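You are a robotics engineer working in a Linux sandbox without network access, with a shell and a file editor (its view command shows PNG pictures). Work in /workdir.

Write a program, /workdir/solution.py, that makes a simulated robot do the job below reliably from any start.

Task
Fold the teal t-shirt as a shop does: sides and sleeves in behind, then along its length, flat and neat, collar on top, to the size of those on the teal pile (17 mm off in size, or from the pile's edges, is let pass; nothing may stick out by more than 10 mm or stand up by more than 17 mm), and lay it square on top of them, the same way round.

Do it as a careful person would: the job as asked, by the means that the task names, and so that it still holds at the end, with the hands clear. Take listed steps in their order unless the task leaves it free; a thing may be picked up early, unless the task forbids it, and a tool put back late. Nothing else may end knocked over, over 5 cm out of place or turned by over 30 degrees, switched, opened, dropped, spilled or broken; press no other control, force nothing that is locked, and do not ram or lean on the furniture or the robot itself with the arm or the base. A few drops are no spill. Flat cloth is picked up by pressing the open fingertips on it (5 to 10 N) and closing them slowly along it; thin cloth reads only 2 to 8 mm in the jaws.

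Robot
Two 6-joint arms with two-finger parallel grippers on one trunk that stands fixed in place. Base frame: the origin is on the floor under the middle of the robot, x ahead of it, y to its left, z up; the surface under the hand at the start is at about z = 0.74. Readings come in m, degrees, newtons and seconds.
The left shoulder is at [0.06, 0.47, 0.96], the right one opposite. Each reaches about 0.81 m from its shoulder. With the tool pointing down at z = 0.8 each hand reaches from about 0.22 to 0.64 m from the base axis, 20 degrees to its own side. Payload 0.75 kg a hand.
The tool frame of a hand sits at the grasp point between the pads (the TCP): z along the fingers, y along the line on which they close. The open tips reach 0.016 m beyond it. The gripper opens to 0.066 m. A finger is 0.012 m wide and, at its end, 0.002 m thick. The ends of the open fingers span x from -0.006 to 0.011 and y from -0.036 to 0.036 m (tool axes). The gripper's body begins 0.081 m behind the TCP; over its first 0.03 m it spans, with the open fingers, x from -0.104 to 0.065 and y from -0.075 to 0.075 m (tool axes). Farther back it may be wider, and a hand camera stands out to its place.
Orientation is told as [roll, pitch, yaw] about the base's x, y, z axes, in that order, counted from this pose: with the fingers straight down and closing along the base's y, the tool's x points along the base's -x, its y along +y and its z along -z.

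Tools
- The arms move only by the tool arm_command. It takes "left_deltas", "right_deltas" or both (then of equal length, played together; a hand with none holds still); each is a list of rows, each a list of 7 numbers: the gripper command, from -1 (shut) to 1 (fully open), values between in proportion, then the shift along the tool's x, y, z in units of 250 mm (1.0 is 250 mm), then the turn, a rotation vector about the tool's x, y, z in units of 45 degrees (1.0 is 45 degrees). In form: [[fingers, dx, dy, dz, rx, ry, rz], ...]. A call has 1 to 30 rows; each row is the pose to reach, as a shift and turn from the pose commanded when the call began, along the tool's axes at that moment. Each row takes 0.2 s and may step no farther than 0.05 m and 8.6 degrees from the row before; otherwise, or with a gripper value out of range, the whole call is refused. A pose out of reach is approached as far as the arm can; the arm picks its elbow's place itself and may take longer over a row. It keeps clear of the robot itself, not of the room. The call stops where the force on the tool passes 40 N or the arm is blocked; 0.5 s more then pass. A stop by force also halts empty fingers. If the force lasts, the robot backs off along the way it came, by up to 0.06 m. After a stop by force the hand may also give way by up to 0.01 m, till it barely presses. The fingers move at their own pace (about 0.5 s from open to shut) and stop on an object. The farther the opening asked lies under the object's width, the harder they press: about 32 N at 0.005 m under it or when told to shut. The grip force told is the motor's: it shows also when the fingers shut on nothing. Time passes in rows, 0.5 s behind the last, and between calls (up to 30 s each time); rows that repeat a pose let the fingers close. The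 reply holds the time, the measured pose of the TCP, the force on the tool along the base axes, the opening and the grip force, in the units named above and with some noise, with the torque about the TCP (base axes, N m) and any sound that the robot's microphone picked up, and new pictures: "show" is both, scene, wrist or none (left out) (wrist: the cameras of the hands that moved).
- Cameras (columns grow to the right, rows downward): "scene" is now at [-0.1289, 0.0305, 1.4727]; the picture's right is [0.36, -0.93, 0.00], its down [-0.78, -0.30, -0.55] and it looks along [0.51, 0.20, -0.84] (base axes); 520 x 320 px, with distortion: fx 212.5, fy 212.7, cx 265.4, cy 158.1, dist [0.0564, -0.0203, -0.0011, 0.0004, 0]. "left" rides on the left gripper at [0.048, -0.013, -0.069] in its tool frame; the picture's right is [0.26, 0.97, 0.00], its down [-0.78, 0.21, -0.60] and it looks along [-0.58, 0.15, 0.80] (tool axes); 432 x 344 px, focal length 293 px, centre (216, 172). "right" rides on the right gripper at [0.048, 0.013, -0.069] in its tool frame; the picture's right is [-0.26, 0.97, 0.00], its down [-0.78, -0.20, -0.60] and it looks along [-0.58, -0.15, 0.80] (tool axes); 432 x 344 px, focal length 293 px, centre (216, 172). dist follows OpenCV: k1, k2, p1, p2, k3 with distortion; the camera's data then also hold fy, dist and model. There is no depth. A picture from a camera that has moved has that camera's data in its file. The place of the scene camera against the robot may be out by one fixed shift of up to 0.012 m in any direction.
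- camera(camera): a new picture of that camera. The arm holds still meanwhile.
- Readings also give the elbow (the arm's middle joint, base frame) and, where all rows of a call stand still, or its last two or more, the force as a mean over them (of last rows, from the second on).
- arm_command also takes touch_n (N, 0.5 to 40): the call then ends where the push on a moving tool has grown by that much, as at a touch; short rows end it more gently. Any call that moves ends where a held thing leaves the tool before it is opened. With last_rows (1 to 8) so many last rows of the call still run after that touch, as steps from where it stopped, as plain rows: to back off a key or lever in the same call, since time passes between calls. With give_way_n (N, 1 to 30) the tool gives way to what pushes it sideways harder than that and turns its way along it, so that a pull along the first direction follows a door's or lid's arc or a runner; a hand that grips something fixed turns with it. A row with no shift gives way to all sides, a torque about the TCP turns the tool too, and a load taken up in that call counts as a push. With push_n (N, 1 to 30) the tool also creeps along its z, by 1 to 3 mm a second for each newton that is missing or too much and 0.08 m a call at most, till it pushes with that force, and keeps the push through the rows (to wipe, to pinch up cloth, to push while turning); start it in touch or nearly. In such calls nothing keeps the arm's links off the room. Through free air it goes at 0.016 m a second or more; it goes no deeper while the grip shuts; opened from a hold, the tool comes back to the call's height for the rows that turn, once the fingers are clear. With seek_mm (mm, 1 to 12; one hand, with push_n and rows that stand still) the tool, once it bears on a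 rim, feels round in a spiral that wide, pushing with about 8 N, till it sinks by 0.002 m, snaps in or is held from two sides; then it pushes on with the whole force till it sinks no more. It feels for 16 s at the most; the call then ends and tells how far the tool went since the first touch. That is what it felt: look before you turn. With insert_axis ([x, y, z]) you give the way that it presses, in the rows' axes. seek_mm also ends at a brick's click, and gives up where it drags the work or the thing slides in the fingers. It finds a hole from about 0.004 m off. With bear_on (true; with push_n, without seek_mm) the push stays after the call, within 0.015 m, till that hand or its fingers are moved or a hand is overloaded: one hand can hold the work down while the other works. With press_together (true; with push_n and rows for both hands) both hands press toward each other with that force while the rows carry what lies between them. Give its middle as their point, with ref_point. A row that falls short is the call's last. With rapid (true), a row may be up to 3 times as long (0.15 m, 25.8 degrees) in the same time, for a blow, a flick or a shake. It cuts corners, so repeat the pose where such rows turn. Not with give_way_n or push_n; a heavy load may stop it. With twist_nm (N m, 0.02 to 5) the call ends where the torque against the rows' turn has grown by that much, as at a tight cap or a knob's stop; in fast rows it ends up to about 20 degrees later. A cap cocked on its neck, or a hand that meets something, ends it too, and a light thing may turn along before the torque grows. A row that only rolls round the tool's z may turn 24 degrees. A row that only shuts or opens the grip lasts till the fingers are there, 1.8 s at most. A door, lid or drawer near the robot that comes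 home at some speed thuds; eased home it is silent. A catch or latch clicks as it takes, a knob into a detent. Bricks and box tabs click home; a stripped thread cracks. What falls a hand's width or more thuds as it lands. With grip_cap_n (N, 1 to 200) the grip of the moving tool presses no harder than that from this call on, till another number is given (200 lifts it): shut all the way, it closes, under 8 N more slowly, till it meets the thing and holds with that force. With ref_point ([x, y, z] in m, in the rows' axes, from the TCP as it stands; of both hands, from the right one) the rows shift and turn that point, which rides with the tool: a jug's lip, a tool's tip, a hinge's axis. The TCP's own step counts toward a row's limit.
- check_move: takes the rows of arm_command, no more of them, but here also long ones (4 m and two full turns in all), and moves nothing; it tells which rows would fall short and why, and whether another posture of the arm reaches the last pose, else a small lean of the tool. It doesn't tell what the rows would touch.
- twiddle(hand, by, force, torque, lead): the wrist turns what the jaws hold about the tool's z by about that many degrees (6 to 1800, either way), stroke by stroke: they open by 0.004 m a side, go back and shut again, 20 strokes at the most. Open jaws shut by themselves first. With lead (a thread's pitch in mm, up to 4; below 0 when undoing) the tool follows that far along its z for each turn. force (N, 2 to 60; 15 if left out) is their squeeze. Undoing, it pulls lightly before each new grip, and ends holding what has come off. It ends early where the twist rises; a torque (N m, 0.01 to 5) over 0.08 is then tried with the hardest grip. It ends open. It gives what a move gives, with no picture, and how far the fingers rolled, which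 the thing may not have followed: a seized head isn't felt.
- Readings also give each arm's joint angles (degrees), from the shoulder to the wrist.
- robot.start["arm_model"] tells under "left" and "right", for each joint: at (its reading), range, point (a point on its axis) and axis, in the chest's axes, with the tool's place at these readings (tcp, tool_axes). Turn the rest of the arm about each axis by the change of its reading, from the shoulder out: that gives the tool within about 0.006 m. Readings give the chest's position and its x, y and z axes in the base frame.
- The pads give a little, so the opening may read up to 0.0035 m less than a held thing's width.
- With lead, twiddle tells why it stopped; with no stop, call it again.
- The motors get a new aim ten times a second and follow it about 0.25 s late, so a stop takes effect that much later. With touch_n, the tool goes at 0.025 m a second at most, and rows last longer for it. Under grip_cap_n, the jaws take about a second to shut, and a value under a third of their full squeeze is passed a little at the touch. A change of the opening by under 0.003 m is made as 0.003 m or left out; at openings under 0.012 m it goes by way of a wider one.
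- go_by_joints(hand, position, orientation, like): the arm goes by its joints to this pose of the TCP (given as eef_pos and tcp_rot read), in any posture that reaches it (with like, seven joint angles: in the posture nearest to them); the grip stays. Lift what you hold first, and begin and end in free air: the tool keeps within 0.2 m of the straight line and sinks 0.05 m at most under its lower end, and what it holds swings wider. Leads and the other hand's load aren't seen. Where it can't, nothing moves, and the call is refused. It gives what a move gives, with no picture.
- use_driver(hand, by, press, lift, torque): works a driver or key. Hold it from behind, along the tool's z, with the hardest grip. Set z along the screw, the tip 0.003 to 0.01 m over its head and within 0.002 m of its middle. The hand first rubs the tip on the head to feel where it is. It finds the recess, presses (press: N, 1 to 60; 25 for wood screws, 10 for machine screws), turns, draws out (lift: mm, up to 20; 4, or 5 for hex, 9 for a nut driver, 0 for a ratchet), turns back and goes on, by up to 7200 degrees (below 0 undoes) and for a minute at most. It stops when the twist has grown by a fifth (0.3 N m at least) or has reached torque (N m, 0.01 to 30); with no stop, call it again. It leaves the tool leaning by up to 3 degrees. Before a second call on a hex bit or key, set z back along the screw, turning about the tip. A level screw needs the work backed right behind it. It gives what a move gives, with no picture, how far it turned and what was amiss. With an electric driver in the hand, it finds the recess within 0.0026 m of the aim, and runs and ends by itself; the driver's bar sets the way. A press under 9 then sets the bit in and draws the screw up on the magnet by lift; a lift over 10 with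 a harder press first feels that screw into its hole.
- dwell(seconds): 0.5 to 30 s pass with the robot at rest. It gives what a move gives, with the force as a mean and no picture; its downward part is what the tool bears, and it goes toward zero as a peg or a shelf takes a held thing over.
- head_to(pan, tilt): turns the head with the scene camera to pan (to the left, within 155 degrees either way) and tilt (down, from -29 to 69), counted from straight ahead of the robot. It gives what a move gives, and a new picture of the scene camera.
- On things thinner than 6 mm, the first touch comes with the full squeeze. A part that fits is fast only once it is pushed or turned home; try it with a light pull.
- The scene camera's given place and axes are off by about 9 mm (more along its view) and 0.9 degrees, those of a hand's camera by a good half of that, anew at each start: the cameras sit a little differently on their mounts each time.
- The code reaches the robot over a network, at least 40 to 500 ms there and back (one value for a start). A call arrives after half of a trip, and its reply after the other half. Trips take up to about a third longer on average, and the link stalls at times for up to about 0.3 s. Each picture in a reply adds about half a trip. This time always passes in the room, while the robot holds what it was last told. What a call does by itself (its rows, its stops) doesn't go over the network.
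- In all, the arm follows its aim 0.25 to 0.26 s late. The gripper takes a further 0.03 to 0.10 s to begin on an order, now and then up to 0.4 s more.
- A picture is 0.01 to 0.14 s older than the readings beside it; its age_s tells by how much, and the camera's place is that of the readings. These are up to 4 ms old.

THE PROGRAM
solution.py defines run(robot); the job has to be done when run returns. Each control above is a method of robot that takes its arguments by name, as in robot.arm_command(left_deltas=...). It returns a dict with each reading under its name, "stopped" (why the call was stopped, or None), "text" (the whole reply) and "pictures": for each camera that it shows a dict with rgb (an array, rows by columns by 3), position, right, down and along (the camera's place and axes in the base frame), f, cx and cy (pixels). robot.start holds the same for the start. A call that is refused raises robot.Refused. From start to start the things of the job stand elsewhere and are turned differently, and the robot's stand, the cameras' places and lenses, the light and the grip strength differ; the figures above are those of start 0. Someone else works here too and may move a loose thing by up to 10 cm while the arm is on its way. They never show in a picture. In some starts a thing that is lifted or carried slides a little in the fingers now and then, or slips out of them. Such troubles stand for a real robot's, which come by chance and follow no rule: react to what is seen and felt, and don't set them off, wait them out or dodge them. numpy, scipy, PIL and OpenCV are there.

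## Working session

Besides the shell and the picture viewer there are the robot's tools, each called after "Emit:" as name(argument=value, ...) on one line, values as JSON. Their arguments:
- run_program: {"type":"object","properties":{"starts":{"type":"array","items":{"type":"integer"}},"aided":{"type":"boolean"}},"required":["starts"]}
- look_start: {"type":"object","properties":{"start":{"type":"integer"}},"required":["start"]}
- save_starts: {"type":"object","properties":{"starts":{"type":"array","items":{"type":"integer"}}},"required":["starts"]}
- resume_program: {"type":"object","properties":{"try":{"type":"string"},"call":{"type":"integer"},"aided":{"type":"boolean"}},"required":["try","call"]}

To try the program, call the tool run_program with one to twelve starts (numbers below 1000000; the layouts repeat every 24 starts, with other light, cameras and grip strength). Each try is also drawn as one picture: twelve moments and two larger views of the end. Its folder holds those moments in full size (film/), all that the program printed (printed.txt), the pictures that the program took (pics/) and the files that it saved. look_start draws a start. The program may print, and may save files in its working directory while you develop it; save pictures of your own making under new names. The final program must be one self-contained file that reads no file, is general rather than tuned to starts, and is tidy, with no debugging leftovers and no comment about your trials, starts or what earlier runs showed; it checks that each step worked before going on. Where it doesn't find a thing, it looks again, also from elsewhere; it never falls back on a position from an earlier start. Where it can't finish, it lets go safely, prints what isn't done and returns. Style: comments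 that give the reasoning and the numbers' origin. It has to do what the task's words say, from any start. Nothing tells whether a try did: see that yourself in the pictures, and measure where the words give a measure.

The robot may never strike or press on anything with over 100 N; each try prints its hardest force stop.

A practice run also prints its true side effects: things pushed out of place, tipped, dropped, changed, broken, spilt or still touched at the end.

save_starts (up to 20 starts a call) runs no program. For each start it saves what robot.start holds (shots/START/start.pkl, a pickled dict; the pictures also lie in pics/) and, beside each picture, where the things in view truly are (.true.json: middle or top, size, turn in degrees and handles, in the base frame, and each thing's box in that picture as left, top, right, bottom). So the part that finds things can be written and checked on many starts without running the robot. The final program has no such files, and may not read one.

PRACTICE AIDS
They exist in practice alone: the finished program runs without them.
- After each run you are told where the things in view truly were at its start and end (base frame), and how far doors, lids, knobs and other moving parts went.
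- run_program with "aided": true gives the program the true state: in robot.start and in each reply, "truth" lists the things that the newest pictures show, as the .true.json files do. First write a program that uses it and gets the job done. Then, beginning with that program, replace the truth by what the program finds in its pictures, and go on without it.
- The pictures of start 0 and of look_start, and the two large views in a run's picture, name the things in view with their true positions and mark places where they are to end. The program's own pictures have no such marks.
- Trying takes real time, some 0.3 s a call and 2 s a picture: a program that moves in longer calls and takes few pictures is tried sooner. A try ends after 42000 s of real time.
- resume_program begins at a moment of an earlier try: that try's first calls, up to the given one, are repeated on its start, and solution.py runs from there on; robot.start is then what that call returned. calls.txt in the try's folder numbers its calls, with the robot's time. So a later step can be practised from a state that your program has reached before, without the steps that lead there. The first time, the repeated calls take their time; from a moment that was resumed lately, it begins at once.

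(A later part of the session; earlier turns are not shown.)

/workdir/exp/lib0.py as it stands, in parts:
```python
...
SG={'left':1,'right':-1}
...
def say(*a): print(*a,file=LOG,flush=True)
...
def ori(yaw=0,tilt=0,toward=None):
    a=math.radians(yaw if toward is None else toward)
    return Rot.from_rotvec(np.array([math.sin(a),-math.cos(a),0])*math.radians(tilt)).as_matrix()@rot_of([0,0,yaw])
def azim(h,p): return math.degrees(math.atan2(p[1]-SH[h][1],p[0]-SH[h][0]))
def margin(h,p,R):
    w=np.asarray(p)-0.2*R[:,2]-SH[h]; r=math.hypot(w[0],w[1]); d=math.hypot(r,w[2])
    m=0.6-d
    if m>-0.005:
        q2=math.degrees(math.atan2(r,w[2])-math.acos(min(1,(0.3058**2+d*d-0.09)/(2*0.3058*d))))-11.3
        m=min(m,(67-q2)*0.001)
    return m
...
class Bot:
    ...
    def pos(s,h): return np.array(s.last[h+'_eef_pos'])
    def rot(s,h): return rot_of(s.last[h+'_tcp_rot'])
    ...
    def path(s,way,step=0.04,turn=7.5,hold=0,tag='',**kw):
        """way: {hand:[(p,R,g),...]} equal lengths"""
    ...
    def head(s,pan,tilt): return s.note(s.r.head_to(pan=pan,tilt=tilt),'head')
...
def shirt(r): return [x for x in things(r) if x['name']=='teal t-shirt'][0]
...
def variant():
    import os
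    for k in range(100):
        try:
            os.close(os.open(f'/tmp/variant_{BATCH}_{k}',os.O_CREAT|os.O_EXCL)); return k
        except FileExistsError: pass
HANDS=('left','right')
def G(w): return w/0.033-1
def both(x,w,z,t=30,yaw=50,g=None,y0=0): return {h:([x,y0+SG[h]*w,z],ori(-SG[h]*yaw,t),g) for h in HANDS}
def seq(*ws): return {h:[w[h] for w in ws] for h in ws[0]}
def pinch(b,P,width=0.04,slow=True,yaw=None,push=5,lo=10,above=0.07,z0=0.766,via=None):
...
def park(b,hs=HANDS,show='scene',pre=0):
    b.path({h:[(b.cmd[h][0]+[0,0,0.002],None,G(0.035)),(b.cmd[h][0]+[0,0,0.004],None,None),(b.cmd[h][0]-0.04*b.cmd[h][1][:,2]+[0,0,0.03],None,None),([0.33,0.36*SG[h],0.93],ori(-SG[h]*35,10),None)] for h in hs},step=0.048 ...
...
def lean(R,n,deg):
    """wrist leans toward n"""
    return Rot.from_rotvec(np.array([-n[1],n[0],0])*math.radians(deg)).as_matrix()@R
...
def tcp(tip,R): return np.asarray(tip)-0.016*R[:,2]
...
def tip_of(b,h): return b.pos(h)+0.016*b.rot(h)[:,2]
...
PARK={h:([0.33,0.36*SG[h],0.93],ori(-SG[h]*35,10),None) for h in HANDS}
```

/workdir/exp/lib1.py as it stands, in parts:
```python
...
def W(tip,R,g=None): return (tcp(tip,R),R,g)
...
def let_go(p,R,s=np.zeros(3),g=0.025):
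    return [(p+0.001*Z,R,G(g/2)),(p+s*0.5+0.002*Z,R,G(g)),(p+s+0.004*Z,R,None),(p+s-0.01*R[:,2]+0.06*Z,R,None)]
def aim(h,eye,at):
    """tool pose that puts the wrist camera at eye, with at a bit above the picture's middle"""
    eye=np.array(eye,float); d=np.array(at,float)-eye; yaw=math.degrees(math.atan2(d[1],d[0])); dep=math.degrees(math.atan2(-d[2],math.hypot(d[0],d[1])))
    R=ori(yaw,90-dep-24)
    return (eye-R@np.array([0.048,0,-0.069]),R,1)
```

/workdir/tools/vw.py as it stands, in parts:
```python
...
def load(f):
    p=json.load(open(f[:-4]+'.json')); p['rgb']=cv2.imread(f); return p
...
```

View /workdir/start0/pics/000_scene.png

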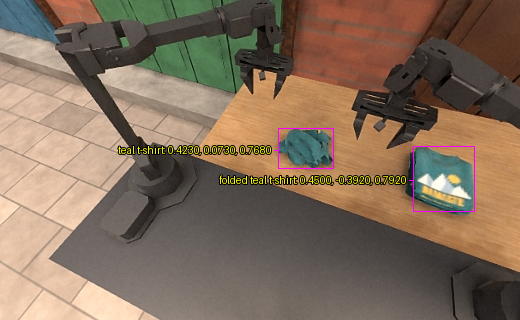

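```bash
cd /workdir && cat shots/0/pics/000_scene.true.json; cat tools/vw.py tools/mont.py; cat runs/009_start4/log.txt | tail -30
```

```text
{"time_s": 0.0, "things": [{"name": "teal t-shirt", "centre": [0.423, 0.073, 0.768], "corners": [[0.364, 0.178, 0.753], [0.371, -0.026, 0.751], [0.516, -0.012, 0.747], [0.461, 0.165, 0.778]], "top_z": 0.813, "own_corners": [[0.37, 0.112, 0.742], [0.367, 0.02, 0.742], [0.386, -0.016, 0.741], [0.41, 0.166, 0.741]], "lies_open": 0.21, "neck": [0.51, 0.02, 0.742], "box": [278, 128, 333, 168]}, {"name": "folded teal t-shirt", "centre": [0.45, -0.392, 0.792], "size": [0.189, 0.229, 0.021], "yaw": -94.0, "tilt": 0, "foot_top_z": [0.782, 0.802], "box": [413, 146, 474, 211]}]}import sys,json,cv2,numpy as np,re
sys.path.insert(0,'/workdir/tools')
from mont import mont
from top import project
def load(f):
    p=json.load(open(f[:-4]+'.json')); p['rgb']=cv2.imread(f); return p
def topv(p,z=0.745,x0=0.15,x1=0.8,y0=-0.33,y1=0.33,res=0.0015,grid=True):
    xs=np.arange(x1,x0,-res); ys=np.arange(y1,y0,-res)
    X,Y=np.meshgrid(xs,ys,indexing='ij')
    uv=project(p,np.stack([X,Y,np.full_like(X,z)],-1)).astype(np.float32)
    t=cv2.remap(p['rgb'],uv[...,0],uv[...,1],cv2.INTER_CUBIC)
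    if grid:
        for x in np.arange(0.1,1,0.1):
            for y in np.arange(-0.8,0.5,0.1):
                cv2.drawMarker(t,(int((y1-y)/res),int((x1-x)/res)),(255,255,255) if abs(y)>0.01 else (0,0,255),cv2.MARKER_CROSS,5)
    return t
def lab(f): return re.sub(r'.*start(\d+).*/(\d+)_(.).*',r's\1 \2\3',f)
if __name__=='__main__':
    # vw.py out cols res files  (env BOX=x0,x1,y0,y1 Z=)
    import os
    box=list(map(float,os.environ.get('BOX','0.15,0.8,-0.33,0.33').split(',')))
    fs=sys.argv[4:]
    mont([topv(load(f),float(os.environ.get('Z',0.745)),*box,res=float(sys.argv[3])) for f in fs],int(sys.argv[2]),sys.argv[1],1.0,[lab(f) for f in fs])
import sys, cv2, numpy as np
def mont(files, cols, out, scale=1.0, labels=None):
    ims=[]
    for i,f in enumerate(files):
        im=cv2.imread(f) if isinstance(f,str) else f
        if scale!=1: im=cv2.resize(im,None,fx=scale,fy=scale,interpolation=cv2.INTER_AREA if scale<1 else cv2.INTER_CUBIC)
        im=im.copy()
        lab=labels[i] if labels else (f[-28:] if isinstance(f,str) else str(i))
        cv2.putText(im,lab,(3,13),cv2.FONT_HERSHEY_SIMPLEX,0.42,(0,0,0),3);cv2.putText(im,lab,(3,13),cv2.FONT_HERSHEY_SIMPLEX,0.42,(0,255,255),1)
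        ims.append(im)
    h=max(i.shape[0] for i in ims);w=max(i.shape[1] for i in ims)
    rows=(len(ims)+cols-1)//cols
    M=np.zeros((rows*h,cols*w,3),np.uint8)
    for k,im in enumerate(ims):
        r,c=divmod(k,cols);M[r*h:r*h+im.shape[0],c*w:c*w+im.shape[1]]=im
    cv2.imwrite(out,M)
if __name__=='__main__':
    mont(sys.argv[4:],int(sys.argv[2]),sys.argv[1],float(sys.argv[3]))
     right [0.3295, -0.3604, 0.9225] [0.6, -9.3, 34.3] err [-1. -0. -8.] F [0.9, 1.1, 0.0] gap 0.0254 0.0
     shirt [[0.289, 0.027, 0.779], [0.254, -0.08, 0.782], [0.357, -0.047, 0.767], [0.357, -0.074, 0.748]] [0.254, -0.03, 0.742] 0.25 0.787
offset [ 0.01609279 -0.0042172 ]
package -0.007827809526334656 0.18115536650619962 -0.12125555021182532 0.10638614310988692
[24] v3 right t=92.6 real=658 stop=None []
     right [0.3981, -0.0662, 0.9683] [1.0, -4.8, 79.1] err [ -2.  -6. -12.] F [-1.9, -2.9, -1.0] gap 0.0661 0.0
     shirt [[0.289, 0.027, 0.779], [0.254, -0.08, 0.782], [0.357, -0.047, 0.767], [0.357, -0.074, 0.748]] [0.254, -0.03, 0.742] 0.25 0.787
[25] down right t=94.4 real=664 stop=None []
     right [0.3783, -0.0214, 0.7675] [3.3, 0.1, 90.9] err [ 1. -3. -0.] F [-1.4, -0.9, 7.0] gap 0.0457 1.0
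     shirt [[0.288, 0.026, 0.779], [0.254, -0.076, 0.78], [0.359, -0.049, 0.748], [0.358, -0.074, 0.746]] [0.254, -0.03, 0.742] 0.25 0.786
[26] pinch right t=97.3 real=704 stop=None []
     right [0.3756, -0.0199, 0.7675] [3.5, 0.2, 91.4] err [-2. -2. -0.] F [0.5, 0.9, 7.8] gap 0.0092 33.2
     shirt [[0.295, 0.024, 0.78], [0.263, -0.068, 0.778], [0.365, -0.048, 0.749], [0.363, -0.073, 0.745]] [0.263, -0.03, 0.742] 0.23 0.787
[27] lift right t=99.8 real=736 stop=None []
     right [0.3034, -0.1217, 1.0551] [1.1, 1.7, 91.3] err [ -1.  -0. -12.] F [-0.3, -0.8, -1.5] gap 0.0088 33.2
     shirt [[0.288, -0.063, 0.789], [0.279, -0.186, 0.802], [0.3, -0.15, 1.022], [0.325, -0.174, 1.006]] [0.301, -0.153, 0.898] 0.11 1.064
[28] over right t=104.9 real=795 stop=None []
     right [0.6771, -0.503, 1.0664] [30.6, 0.8, -77.5] err [-2. -2. -9.] F [-4.5, -0.1, -2.5] gap 0.0077 29.6
     shirt [[0.724, -0.55, 0.798], [0.727, -0.443, 0.812], [0.695, -0.471, 1.027], [0.673, -0.455, 1.005]] [0.696, -0.49, 0.904] 0.12 1.069
[29] place right t=108.4 real=840 stop=None []
     right [0.4451, -0.5485, 0.8331] [10.8, 0.1, -77.9] err [7. 3. 3.] F [5.9, -0.5, 4.9] gap 0.0079 30.4
     shirt [[0.705, -0.548, 0.791], [0.63, -0.403, 0.76], [0.465, -0.512, 0.817], [0.463, -0.492, 0.808]] [0.571, -0.51, 0.812] 0.3 0.843
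[30] leave right t=111.9 real=864 stop=None []
     right [0.5687, -0.5274, 1.0335] [0.8, 1.2, -8.6] err [-2. -4. -6.] F [-4.3, 1.1, -0.7] gap 0.0661 0.0
     shirt [[0.701, -0.555, 0.777], [0.629, -0.407, 0.756], [0.467, -0.509, 0.824], [0.463, -0.491, 0.808]] [0.572, -0.509, 0.811] 0.31 0.845
[31]  right t=114.7 real=865 stop=None []
     right [0.3478, -0.1031, 0.9968] [-0.5, 0.6, 0.2] err [-2. -3. -3.] F [-1.8, -1.5, 0.2] gap 0.0661 0.0
     shirt [[0.701, -0.555, 0.777], [0.629, -0.407, 0.756], [0.467, -0.509, 0.824], [0.463, -0.491, 0.808]] [0.572, -0.509, 0.811] 0.31 0.845
[32] head t=116.3 real=866 stop=None []
     shirt [[0.701, -0.555, 0.777], [0.629, -0.407, 0.756], [0.467, -0.509, 0.824], [0.463, -0.491, 0.808]] [0.572, -0.509, 0.811] 0.31 0.845
```

```bash
cd /workdir && for s in 0 2 5 8; do grep -A3 "park both" runs/010_start$s/log.txt | grep shirt; done; python tools/pics.py v/a.png 4 1.0 010 'top:park:0,top:park:1' 2,5,8,11
```

```text
     shirt [[0.613, 0.206, 0.742], [0.637, -0.117, 0.745], [0.361, -0.219, 0.746], [0.428, 0.244, 0.748]] [0.485, -0.008, 0.746] 0.67 0.77
     shirt [[0.659, 0.157, 0.743], [0.66, -0.156, 0.742], [0.345, -0.229, 0.741], [0.315, 0.218, 0.745]] [0.35, -0.037, 0.742] 0.84 0.766
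     shirt [[0.588, 0.197, 0.742], [0.608, -0.122, 0.742], [0.35, -0.225, 0.748], [0.399, 0.24, 0.751]] [0.469, -0.009, 0.746] 0.67 0.766
     shirt [[0.66, 0.151, 0.747], [0.655, -0.161, 0.749], [0.33, -0.241, 0.749], [0.321, 0.231, 0.746]] [0.246, -0.006, 0.742] 0.96 0.759
     shirt [[0.615, 0.217, 0.742], [0.646, -0.105, 0.743], [0.378, -0.221, 0.747], [0.4, 0.22, 0.741]] [0.497, 0.005, 0.746] 0.68 0.766
     shirt [[0.66, 0.157, 0.746], [0.662, -0.157, 0.742], [0.331, -0.245, 0.751], [0.321, 0.214, 0.745]] [0.359, -0.039, 0.742] 0.85 0.766
     shirt [[0.575, 0.209, 0.742], [0.597, -0.114, 0.746], [0.335, -0.217, 0.742], [0.371, 0.212, 0.741]] [0.451, 0.0, 0.746] 0.67 0.766
```

View /workdir/v/a.png

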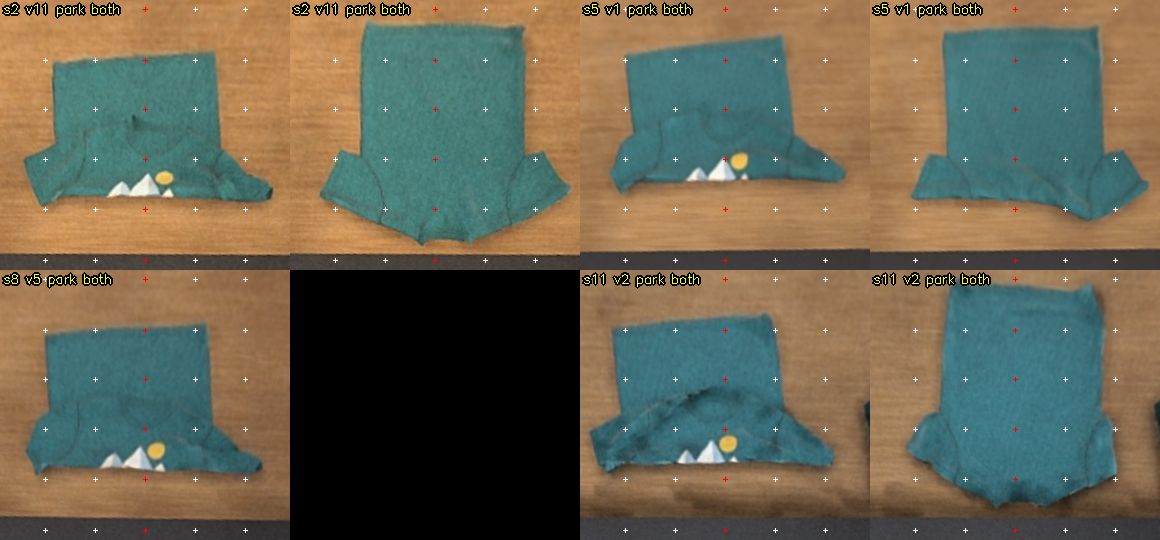

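```bash
cd /workdir && cat > exp/lib2.py <<'EOF'
PILES={0:(0.45,-0.392,-94),1:(0.501,-0.489,-91),2:(0.357,-0.592,-117),3:(0.443,-0.523,-74),4:(0.541,-0.53,-78),6:(0.473,-0.405,-57),7:(0.427,-0.647,-112),8:(0.325,-0.515,-70),10:(0.401,-0.423,-119),11:(0.354,-0.384,-82),14:(0.475,-0.495,-120)}
def P3(p,z): return np.r_[p[0],p[1],z]
def pose(h,tip,yaw,lo=0,g=None,m=0.004):
    """least lean toward the own shoulder that reaches"""
    tip=np.asarray(tip,float); az=azim(h,tip)
    for t in np.arange(lo,96,2.0):
        R=ori(yaw,t,az)
        if margin(h,tcp(tip,R),R)>m: break
    return W(tip,R,g)
def level(h,p,yaw,z=0.742,lo=0):
    """lean about the closing axis only (both tips level)"""
    s=1 if math.cos(math.radians(azim(h,p)-yaw))>=0 else -1
    for t in np.arange(lo,50,2.0):
        R=ori(yaw,s*t)
        if margin(h,tcp(P3(p,z-0.006),R),R)>0.001: break
    return R
def stage1b(b,robot,x_end,y0):
    sh=shirt(robot.start); c=np.array(sh['centre']); oc=np.array(sh['corners'])
    P={'left':oc[0],'right':oc[1]}
    for h in P:
        d=(c-P[h])[:2]; P[h]=P[h][:2]+d/np.linalg.norm(d)*0.018
    pinch(b,P,0.055,False,lo=14,above=0.09,z0=0.772)
    if min(b.last[h+'_finger_gap'] for h in P)<0.0008: return False
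    b.path(seq({h:(b.pos(h)+[0,0.01*SG[h],0.09],None) for h in P},both(0.45,0.19,1.17,50),both(0.45,0.225,1.17,50)),step=0.048,turn=8.4,tag='lift')
    w=0.215
    b.path(seq(*[both(0.45,w-0.02*(z<1.17),z,50) for z in (1.25,1.11,1.25,1.11,1.17)],both(0.45,0.225,1.17,50)),step=0.149,turn=25,rapid=True,tag='shake')
    w=0.222
    b.path(seq(both(0.62,w,1.08,58,35,y0=y0),both(x_end+0.08,w,0.81,20,y0=y0),both(x_end,w,0.772,15,y0=y0)),step=0.048,turn=8.4,tag='lay')
    park(b)
    return True
def oc_of(b): return np.array(shirt(b.last)['own_corners'])[:,:2]
def unit(v): return v/np.linalg.norm(v)
def spinch(b,P,R,N,width=0.04,push=5,above=0.05,z=0.742,tries=3,via=None):
    hs=list(P)
    for it in range(tries):
        T={h:tcp(P3(P[h],z+0.002),R[h])-R[h][:,2]*0.008 for h in hs}
        b.path({h:([via[h]] if via and it==0 else [])+[(T[h]+[0,0,above if it==0 else 0.03],R[h],G(width)),(T[h]+[0,0,0.022],R[h],G(width))] for h in hs},step=0.048,turn=8.4,show='wrist',tag='hover')
        for h in hs: T[h][:2]-=0.8*(b.pos(h)-b.cmd[h][0])[:2]
        b.path({h:[(T[h],R[h],G(width))] for h in hs},show='wrist',tag='down')
        b.path({h:[(None,None,None)]*3+[(T[h]+[0.0006*((i+1)%2),0,0],None,g) for i,g in enumerate([G(width*0.6),G(width*0.2),-1,-1,-1])] for h in hs},push_n=push+2*it,show='both',tag='pinch')
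        hs=[h for h in hs if b.last[h+'_finger_gap']<0.0008]
        if not hs: return True
        for h in hs: P[h]=P[h]-0.007*N[h]
    return False
def fit(src,dst):
    """rigid frame (O,a,u) from two points given as (along, lateral); u = a turned left"""
    s=np.array(src,float); d=np.array(dst,float)
    an=math.atan2(*(d[1]-d[0])[::-1])-math.atan2(*(s[1]-s[0])[::-1])
    a=np.array([math.cos(an),math.sin(an)]); u=np.array([-a[1],a[0]])
    return d.mean(0)-a*s.mean(0)[0]-u*s.mean(0)[1],a,u
def look(b,h,eye,at,tag):
    b.path({h:[aim(h,eye,at)]},show='wrist',step=0.048,turn=8.4,tag=tag)
EOF
cat > exp/e9.py <<'EOF'
BATCH='e9'
def job(b,robot):
    k=variant()
    wide=(0.0,0.015)[k%2]; shake=(k//2)%2; mode=k%3
    say('variant',k,'wide',wide,'shake',shake,'mode',mode)
    b.head(-4,47)
    if not stage1b(b,robot,0.30,0.08): return
    oc=oc_of(b); u=unit(oc[0]-oc[1]); a=np.array([u[1],-u[0]])
    if abs(np.linalg.norm(oc[0]-oc[1])-0.32)>0.03: return
    n=unit(oc[2]-(oc[1]-0.22*a+0.05*u))
    P={'left':oc[2]-0.012*n,'right':oc[1]+0.007*u-0.014*a}
    R={'left':level('left',P['left'],azim('left',P['left']),lo=14),'right':level('right',P['right'],25)}
    N={'left':n,'right':-u}
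    via={'left':pose('left',[0.30,0.0,0.88],-60,15),'right':pose('right',[0.52,-0.2,0.88],25,15)}
    if not spinch(b,P,R,N,via=via): return
    yC=0.15+wide/2; yH=-0.17-wide/2
    def CH(x,hC,dx=0.0,dh=0.083,lo=0): return {'left':pose('left',[x,yC,0.74+hC],-75,lo),'right':pose('right',[x+dx,yH,0.74+hC-dh],-60,lo)}
    tl,tr=tip_of(b,'left'),tip_of(b,'right')
    b.path(seq({'left':W(tl+0.06*Z,b.rot('left')),'right':W(tr+0.05*Z,b.rot('right'))},
               {'left':pose('left',[0.31,0.03,0.98],-66,25),'right':pose('right',[0.57,-0.12,0.92],0,25)},
               CH(0.46,0.40,0.03,lo=25),CH(0.50,0.52,lo=45)),step=0.045,turn=8.4,tag='hang',show='scene')
    if shake: b.path(seq(*[CH(0.50,h,lo=55) for h in (0.57,0.47,0.57,0.47,0.52)]),step=0.149,turn=25,rapid=True,tag='shake2',show='scene')
    b.path(seq(CH(0.70,0.51,lo=60),CH(0.70,0.47,lo=60)),step=0.04,turn=8.4,tag='out',show='scene')
    b.path(seq(CH(0.46,0.33,0.015,0.08,lo=25),CH(0.215,0.19,0.04,0.072)),step=0.04,turn=8.4,tag='drag',show='both')
    oc=oc_of(b); O,a,u=fit([(0.435,0.1625),(0.095,0.245)],[oc[0],oc[3]]); say('frame',O,a,'span',np.linalg.norm(oc[0]-oc[3]))
    for h,i in (('left',2),('right',1)): say('held',h,np.round(np.array(shirt(b.last)['own_corners'][i])-tip_of(b,h),3))
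    f=0.097
    def S(al,la,z): return P3(O+a*al+u*la,0.74+z)
    aC,aH=0.105,0.42; lC,lH=0.225,0.142
    def pair(c,h_,yl=-90,yr=-80): return {'left':pose('left',S(aC,*c),yl),'right':pose('right',S(aH,*h_),yr)}
    way=seq(pair((-f-0.02,lC-f),(-f-0.005,lH-f+0.005)),pair((-f+0.04,(lC-f)*0.8),(-f+0.015,lH-f)),pair((lC-2*f,0.016),(lH-2*f,0.014)))
    b.path(way,step=0.03,turn=8.4,tag='near',show='both')
    b.path({h:let_go(*b.cmd[h],P3(u*0.012,0))+[PARK[h]] for h in HANDS},step=0.048,turn=8.4,tag='rel1',show='scene')
    oc=oc_of(b); O,a,u=fit([(0.435,0.1625),(0.095,0.245)],[oc[0],oc[3]]); say('frame',O,a,'span',np.linalg.norm(oc[0]-oc[3]))
    n0=np.array(shirt(b.last)['neck'])[:2]
    nC=0.45*a+0.89*u
    P={'left':oc[3]+0.020*unit(0.89*a-0.45*u)-0.007*nC,'right':oc[0]-0.007*u-0.014*a}
    R={'left':pose('left',P3(P['left'],0.736),-105,m=0.0)[1],'right':lean(ori(-90),u,2)}
    if not spinch(b,P,R,{'left':nC,'right':u}): return
    d=np.array(shirt(b.last)['neck'])[:2]-n0; say('shift',d); O=O+u*(d@u)
    (aC,lC),(aH,lH)=[((tip_of(b,h)[:2]-O)@a,(tip_of(b,h)[:2]-O)@u) for h in HANDS]; say('grips',aC,lC,aH,lH)
    way=seq(pair((lC-0.04,0.05),(lH,0.006),yr=-90),pair((2*lH-lC-0.01,0.07),(lH-0.01,0.025),yr=-90),pair((2*f-lC+0.05,0.055),(2*f-lH+0.04,0.042),yr=-90),pair((2*f-lC,0.02),(2*f-lH,0.014),yr=-90))
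    b.path(way,step=0.03,turn=8.4,tag='far',show='both')
    b.path({h:let_go(*b.cmd[h],P3(-u*0.012,0))+[PARK[h]] for h in HANDS},step=0.048,turn=8.4,tag='rel2',show='scene')
    look(b,'right',[0.37,-0.12,1.16],[0.37,0.03,0.74],'v2')
    # slide by pressing
    turn=(90,45,90)[mode]; push=(3,4,6)[mode]
    c0=O+a*0.22; an0=math.degrees(math.atan2(a[1],a[0])); c1=np.array([0.445,0.0]) if turn==90 else np.array([0.42,-0.04]); an1=-90+turn
    def press(s,z):
        c=c0+(c1-c0)*s; an=an0+(an1-an0)*s; e=np.array([math.cos(math.radians(an)),math.sin(math.radians(an))]); out={}
        for h,al in (('left',-0.12),('right',0.11)):
            p=c+e*al; out[h]=W(P3(p,z),level(h,p,azim(h,p),lo=20),G(0.04))
        return out
    b.path(seq(press(0,0.85),press(0,0.754)),step=0.048,turn=8.4,tag='p_down')
    b.path(seq(*[press(0,0.754)]*4,*[press(s,0.754) for s in np.linspace(0,1,7)[1:]]),step=0.02,turn=8.4,push_n=push,tag='slide',show='both')
    b.path({h:[(b.pos(h)+0.07*Z,None),PARK[h]] for h in HANDS},step=0.048,turn=8.4,tag='rel3',show='scene')
    neck=np.array(shirt(b.last)['neck'])[:2]; oc=oc_of(b); a=unit((oc[0]+oc[1])/2-neck); u=np.array([-a[1],a[0]]); O=neck-0.012*a; say('frame',O,a)
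    yaw=math.degrees(math.atan2(a[1],a[0]))
    P={h:O+a*0.024+u*SG[h]*0.075 for h in HANDS}
    R={h:lean(ori(yaw-SG[h]*90),u*SG[h],15) for h in HANDS}
    if not spinch(b,P,R,{h:-a for h in HANDS}): return
    def ends(al,z,lo=15): return {h:pose(h,S(al,SG[h]*0.075,z),yaw-SG[h]*80,lo) for h in HANDS}
    back=0.04 if turn==90 else 0.0
    b.path(seq(ends(0.03,0.08),ends(0.03+back,0.18)),step=0.035,turn=8.4,tag='raise',show='scene')
    oc=oc_of(b); hem=((oc[0]+oc[1])/2-O)@a; say('hem',hem)
    b.path(seq(ends(hem-0.24,0.18),ends(hem-0.12,0.09),ends(hem-0.035,0.03)),step=0.035,turn=8.4,tag='length',show='both')
    b.path({h:let_go(*b.cmd[h],P3(a*0.008,0))+[PARK[h]] for h in HANDS},step=0.048,turn=8.4,tag='rel4',show='scene')
    c=np.array(shirt(b.last)['centre'])
    look(b,'right',[c[0]-0.06,c[1]-0.1,1.05],c,'v3')
EOF
cat exp/lib0.py exp/lib1.py exp/lib2.py exp/e9.py > solution.py && python -c "
import ast;ast.parse(open('/workdir/solution.py').read())"; cat runs/010_start2/calls.txt | head -5; python - <<'EOF'
import pickle
s=pickle.load(open('/workdir/shots/0/start.pkl','rb'))
import json
print(json.dumps(s['arm_model']['right']))
EOF
```

```text
1 1.2 s head_to
2 3.9 s arm_command
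3 7.4 s arm_command
4 10.6 s arm_command
5 12.6 s arm_command
{"at": [60.81, 17.86, 0.0, 66.95, 0.01, 96.39, 60.43], "range": [[-175.0, 175.0], [-104.0, 70.0], [0.0, 0.0], [2.0, 178.0], [-175.0, 175.0], [-105.0, 126.0], [-175.0, 175.0]], "point": [[0.06, -0.47, -0.0481], [0.06, -0.47, 0.0], [0.06, -0.47, 0.0], [0.1325, -0.3402, 0.2673], [0.2297, -0.1663, 0.2854], [0.2782, -0.0794, 0.2944], [0.2772, -0.0813, 0.1897]], "axis": [[0.0, 0.0, 1.0], [-0.873, 0.4877, 0.0], [0.0, 0.0, 0.0], [-0.873, 0.4877, 0.0], [0.4857, 0.8694, 0.0904], [-0.873, 0.4877, 0.0002], [-0.0104, -0.0182, -0.9998]], "slides": [false, false, false, false, false, false, false], "tcp": [0.2762, -0.083, 0.0947], "tool_axes": [[-0.9999, -0.0057, 0.0097], [-0.0059, 0.9998, -0.0182], [-0.0096, -0.0182, -0.9998]]}
```

```bash
cd /workdir && python - <<'EOF'
s=open('exp/e9.py').read()
s=s.replace("turn=(90,45,90)[mode]; push=(3,4,6)[mode]","turn=90; push=(1.5,3,6)[mode]")
s=s.replace("out[h]=W(P3(p,z),level(h,p,azim(h,p),lo=20),G(0.04))","out[h]=pose(h,P3(p,z),an+(0 if h=='left' else 70),16,-1)")
s=s.replace("lean(ori(yaw-SG[h]*90),u*SG[h],15)","lean(ori(yaw+SG[h]*90),u*SG[h],12)").replace("yaw-SG[h]*80,lo","yaw+SG[h]*90,lo")
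open('exp/e9.py','w').write(s)
EOF
cat exp/lib0.py exp/lib1.py exp/lib2.py exp/e9.py > solution.py
```

```text
(no output)
```

Emit:
run_program(starts=[0,1,2,3,4,5,6,7,8,9,10,11], aided=true)

```text
start 0: the program ran to its end; ended at 136 s after 35 calls; force stops 0; side effects: none; picture: runs/011_start0/film.png
truly, at the start (base frame, m): teal t-shirt middle [0.423, 0.073, 0.768], its own corners (two of the hem, then the upper outer ends) [[0.37, 0.112, 0.742], [0.367, 0.02, 0.742], [0.386, -0.016, 0.741], [0.41, 0.166, 0.741]], the middle of its top edge [0.51, 0.02, 0.742], 21% lying open; folded teal t-shirt middle [0.45, -0.392, 0.792], turned -94.0 degrees
truly, at the end (base frame, m): teal t-shirt middle [0.5, -0.004, 0.755], its own corners (two of the hem, then the upper outer ends) [[0.626, 0.065, 0.743], [0.591, -0.054, 0.756], [0.521, 0.024, 0.745], [0.449, 0.076, 0.757]], the middle of its top edge [0.545, -0.002, 0.779], 28% lying open; folded teal t-shirt middle [0.45, -0.392, 0.792], turned -94.0 degrees; folded teal t-shirt middle [0.453, -0.401, 0.771], turned -93.0 degrees; folded teal t-shirt middle [0.458, -0.397, 0.75], turned -95.0 degrees

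start 1: the program ran to its end; ended at 9 s after 3 calls; force stops 0; side effects: souvenir tee is still touched; picture: runs/011_start1/film.png
truly, at the start (base frame, m): teal t-shirt middle [0.398, 0.022, 0.768], its own corners (two of the hem, then the upper outer ends) [[0.335, 0.039, 0.742], [0.365, -0.048, 0.742], [0.395, -0.075, 0.741], [0.353, 0.104, 0.741]], the middle of its top edge [0.498, 0.003, 0.742], 21% lying open
truly, at the end (base frame, m): teal t-shirt middle [0.398, 0.022, 0.767], its own corners (two of the hem, then the upper outer ends) [[0.335, 0.039, 0.742], [0.368, -0.046, 0.742], [0.399, -0.072, 0.741], [0.353, 0.104, 0.741]], the middle of its top edge [0.498, 0.003, 0.742], 20% lying open; folded teal t-shirt middle [0.51, -0.492, 0.75], turned -93.0 degrees; folded teal t-shirt middle [0.501, -0.489, 0.792], turned -91.0 degrees; folded teal t-shirt middle [0.506, -0.496, 0.771], turned -90.0 degrees

start 2: the program ran to its end; ended at 103 s after 35 calls; force stops 0; side effects: none; picture: runs/011_start2/film.png
truly, at the start (base frame, m): teal t-shirt middle [0.386, -0.03, 0.768], its own corners (two of the hem, then the upper outer ends) [[0.321, -0.022, 0.742], [0.363, -0.104, 0.742], [0.397, -0.125, 0.741], [0.329, 0.045, 0.741]], the middle of its top edge [0.487, -0.034, 0.742], 20% lying open; folded teal t-shirt middle [0.357, -0.592, 0.792], turned -117.0 degrees; folded teal t-shirt middle [0.356, -0.596, 0.771], turned -116.0 degrees; folded teal t-shirt middle [0.363, -0.593, 0.75], turned -119.0 degrees
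truly, at the end (base frame, m): teal t-shirt middle [0.504, 0.018, 0.755], its own corners (two of the hem, then the upper outer ends) [[0.625, 0.057, 0.757], [0.621, -0.039, 0.755], [0.475, 0.037, 0.767], [0.469, 0.019, 0.744]], the middle of its top edge [0.6, 0.005, 0.749], 29% lying open

start 3: the program ran to its end; ended at 123 s after 35 calls; force stops 0; side effects: none; picture: runs/011_start3/film.png
truly, at the start (base frame, m): teal t-shirt middle [0.446, -0.095, 0.768], its own corners (two of the hem, then the upper outer ends) [[0.388, -0.065, 0.742], [0.399, -0.156, 0.742], [0.423, -0.189, 0.741], [0.419, -0.006, 0.741]], the middle of its top edge [0.54, -0.135, 0.742], 21% lying open
truly, at the end (base frame, m): teal t-shirt middle [0.507, 0.003, 0.755], its own corners (two of the hem, then the upper outer ends) [[0.615, 0.02, 0.751], [0.63, -0.043, 0.763], [0.515, 0.03, 0.768], [0.482, 0.046, 0.755]], the middle of its top edge [0.591, -0.003, 0.746], 28% lying open

start 4: the program ran to its end; ended at 125 s after 37 calls; force stops 0; side effects: none; picture: runs/011_start4/film.png
truly, at the start (base frame, m): teal t-shirt middle [0.535, -0.14, 0.768], its own corners (two of the hem, then the upper outer ends) [[0.474, -0.116, 0.742], [0.494, -0.206, 0.742], [0.521, -0.236, 0.741], [0.499, -0.054, 0.741]], the middle of its top edge [0.632, -0.17, 0.742], 20% lying open; folded teal t-shirt middle [0.541, -0.53, 0.792], turned -78.0 degrees
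truly, at the end (base frame, m): teal t-shirt middle [0.502, -0.025, 0.755], its own corners (two of the hem, then the upper outer ends) [[0.629, -0.003, 0.764], [0.597, -0.088, 0.759], [0.53, 0.002, 0.762], [0.496, 0.009, 0.754]], the middle of its top edge [0.563, -0.02, 0.771], 28% lying open

start 5: the program ran to its end; ended at 8 s after 3 calls; force stops 0; side effects: souvenir tee is still touched; picture: runs/011_start5/film.png
truly, at the start (base frame, m): teal t-shirt middle [0.4, -0.067, 0.768], its own corners (two of the hem, then the upper outer ends) [[0.336, -0.052, 0.742], [0.369, -0.138, 0.742], [0.4, -0.164, 0.741], [0.352, 0.013, 0.741]], the middle of its top edge [0.501, -0.083, 0.742], 20% lying open
truly, at the end (base frame, m): teal t-shirt middle [0.4, -0.068, 0.766], its own corners (two of the hem, then the upper outer ends) [[0.336, -0.052, 0.742], [0.369, -0.136, 0.742], [0.404, -0.165, 0.741], [0.352, 0.013, 0.741]], the middle of its top edge [0.501, -0.083, 0.742], 20% lying open

start 6: the program ran to its end; ended at 108 s after 31 calls; force stops 0; side effects: none; picture: runs/011_start6/film.png
truly, at the start (base frame, m): teal t-shirt middle [0.457, 0.142, 0.768], its own corners (two of the hem, then the upper outer ends) [[0.392, 0.152, 0.742], [0.431, 0.069, 0.742], [0.465, 0.046, 0.741], [0.403, 0.218, 0.741]], the middle of its top edge [0.558, 0.134, 0.742], 21% lying open; folded teal t-shirt middle [0.473, -0.405, 0.792], turned -57.0 degrees; folded teal t-shirt middle [0.479, -0.413, 0.771], turned -56.0 degrees; folded teal t-shirt middle [0.48, -0.405, 0.75], turned -59.0 degrees
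truly, at the end (base frame, m): teal t-shirt middle [0.384, -0.031, 0.75], its own corners (two of the hem, then the upper outer ends) [[0.641, -0.044, 0.764], [0.437, -0.263, 0.752], [0.255, 0.008, 0.778], [0.311, 0.004, 0.768]], the middle of its top edge [0.26, 0.032, 0.749], 60% lying open; folded teal t-shirt middle [0.473, -0.405, 0.792], turned -57.0 degrees; folded teal t-shirt middle [0.479, -0.413, 0.771], turned -56.0 degrees; folded teal t-shirt middle [0.48, -0.405, 0.75], turned -59.0 degrees

start 7: the program ran to its end; ended at 116 s after 35 calls; force stops 0; side effects: none; picture: runs/011_start7/film.png
truly, at the start (base frame, m): teal t-shirt middle [0.464, -0.069, 0.768], its own corners (two of the hem, then the upper outer ends) [[0.412, -0.03, 0.742], [0.407, -0.121, 0.742], [0.425, -0.158, 0.741], [0.454, 0.023, 0.741]], the middle of its top edge [0.549, -0.125, 0.742], 20% lying open; folded teal t-shirt middle [0.427, -0.647, 0.792], turned -112.0 degrees; folded teal t-shirt middle [0.426, -0.655, 0.771], turned -110.0 degrees; folded teal t-shirt middle [0.433, -0.649, 0.75], turned -113.0 degrees
truly, at the end (base frame, m): teal t-shirt middle [0.494, -0.013, 0.754], its own corners (two of the hem, then the upper outer ends) [[0.615, 0.019, 0.75], [0.606, -0.063, 0.757], [0.493, 0.019, 0.757], [0.483, -0.028, 0.745]], the middle of its top edge [0.534, -0.034, 0.771], 29% lying open

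start 8: the program ran to its end; ended at 113 s after 34 calls; force stops 0; side effects: none; picture: runs/011_start8/film.png
truly, at the start (base frame, m): teal t-shirt middle [0.381, -0.036, 0.768], its own corners (two of the hem, then the upper outer ends) [[0.33, 0.005, 0.742], [0.321, -0.086, 0.742], [0.338, -0.123, 0.741], [0.373, 0.057, 0.741]], the middle of its top edge [0.464, -0.095, 0.742], 20% lying open; folded teal t-shirt middle [0.325, -0.515, 0.792], turned -70.0 degrees; folded teal t-shirt middle [0.331, -0.522, 0.771], turned -69.0 degrees; folded teal t-shirt middle [0.335, -0.512, 0.75], turned -72.0 degrees
truly, at the end (base frame, m): teal t-shirt middle [0.502, -0.045, 0.753], its own corners (two of the hem, then the upper outer ends) [[0.635, -0.058, 0.751], [0.588, -0.147, 0.752], [0.531, -0.027, 0.752], [0.508, -0.028, 0.746]], the middle of its top edge [0.566, -0.077, 0.746], 31% lying open

start 9: the program ran to its end; ended at 112 s after 35 calls; force stops 0; side effects: none; picture: runs/011_start9/film.png
truly, at the start (base frame, m): teal t-shirt middle [0.358, -0.017, 0.768], its own corners (two of the hem, then the upper outer ends) [[0.307, 0.025, 0.742], [0.298, -0.067, 0.742], [0.315, -0.104, 0.741], [0.351, 0.076, 0.741]], the middle of its top edge [0.441, -0.076, 0.742], 21% lying open
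truly, at the end (base frame, m): teal t-shirt middle [0.5, 0.001, 0.754], its own corners (two of the hem, then the upper outer ends) [[0.631, 0.05, 0.75], [0.621, -0.042, 0.753], [0.486, 0.035, 0.766], [0.439, 0.044, 0.745]], the middle of its top edge [0.581, -0.014, 0.748], 31% lying open

start 10: the program ran to its end; ended at 109 s after 32 calls; force stops 0; side effects: none; picture: runs/011_start10/film.png
truly, at the start (base frame, m): teal t-shirt middle [0.392, 0.057, 0.768], its own corners (two of the hem, then the upper outer ends) [[0.333, 0.086, 0.742], [0.345, -0.005, 0.742], [0.37, -0.037, 0.741], [0.364, 0.146, 0.741]], the middle of its top edge [0.486, 0.018, 0.742], 20% lying open; folded teal t-shirt middle [0.401, -0.423, 0.792], turned -119.0 degrees
truly, at the end (base frame, m): teal t-shirt middle [0.51, -0.024, 0.755], its own corners (two of the hem, then the upper outer ends) [[0.621, 0.004, 0.762], [0.631, -0.084, 0.755], [0.482, -0.005, 0.755], [0.49, 0.013, 0.751]], the middle of its top edge [0.569, -0.041, 0.776], 30% lying open; folded teal t-shirt middle [0.401, -0.423, 0.792], turned -119.0 degrees; folded teal t-shirt middle [0.398, -0.426, 0.771], turned -118.0 degrees; folded teal t-shirt middle [0.406, -0.424, 0.75], turned -121.0 degrees

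start 11: the program ran to its end; ended at 101 s after 31 calls; force stops 0; side effects: none; picture: runs/011_start11/film.png
truly, at the start (base frame, m): teal t-shirt middle [0.446, 0.076, 0.768], its own corners (two of the hem, then the upper outer ends) [[0.381, 0.069, 0.742], [0.44, -0.001, 0.742], [0.478, -0.015, 0.741], [0.375, 0.136, 0.741]], the middle of its top edge [0.546, 0.094, 0.742], 20% lying open; folded teal t-shirt middle [0.354, -0.384, 0.792], turned -82.0 degrees; folded teal t-shirt middle [0.36, -0.385, 0.771], turned -81.0 degrees; folded teal t-shirt middle [0.365, -0.379, 0.75], turned -84.0 degrees
truly, at the end (base frame, m): teal t-shirt middle [0.4, -0.009, 0.75], its own corners (two of the hem, then the upper outer ends) [[0.586, -0.075, 0.749], [0.527, -0.155, 0.755], [0.342, 0.057, 0.76], [0.313, -0.013, 0.763]], the middle of its top edge [0.245, 0.071, 0.746], 47% lying open; folded teal t-shirt middle [0.354, -0.384, 0.792], turned -82.0 degrees; folded teal t-shirt middle [0.36, -0.385, 0.771], turned -81.0 degrees; folded teal t-shirt middle [0.365, -0.379, 0.75], turned -84.0 degrees
```

```bash
cd /workdir && BOX=0.18,0.72,-0.3,0.32 python tools/pics.py v/a.png 6 0.8 011 'top:park:0,top:drag,top:rel1,top:rel2,top:rel3,top:rel4' 0,2,3,4,7; BOX=0.18,0.72,-0.3,0.32 python tools/pics.py v/b.png 6 0.8 011 'top:park:0,top:drag,top:rel1,top:rel2,top:rel3,top:rel4' 6,8,9,10,11; grep -h "stop=[a-zA-M]" runs/011_start*/log.txt | head -20; grep -c "!!" runs/011_start*/log.txt
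```

```text
runs/011_start0/log.txt:2
runs/011_start1/log.txt:0
runs/011_start10/log.txt:2
runs/011_start11/log.txt:1
runs/011_start2/log.txt:2
runs/011_start3/log.txt:2
runs/011_start4/log.txt:2
runs/011_start5/log.txt:0
runs/011_start6/log.txt:1
runs/011_start7/log.txt:2
runs/011_start8/log.txt:1
runs/011_start9/log.txt:2
```

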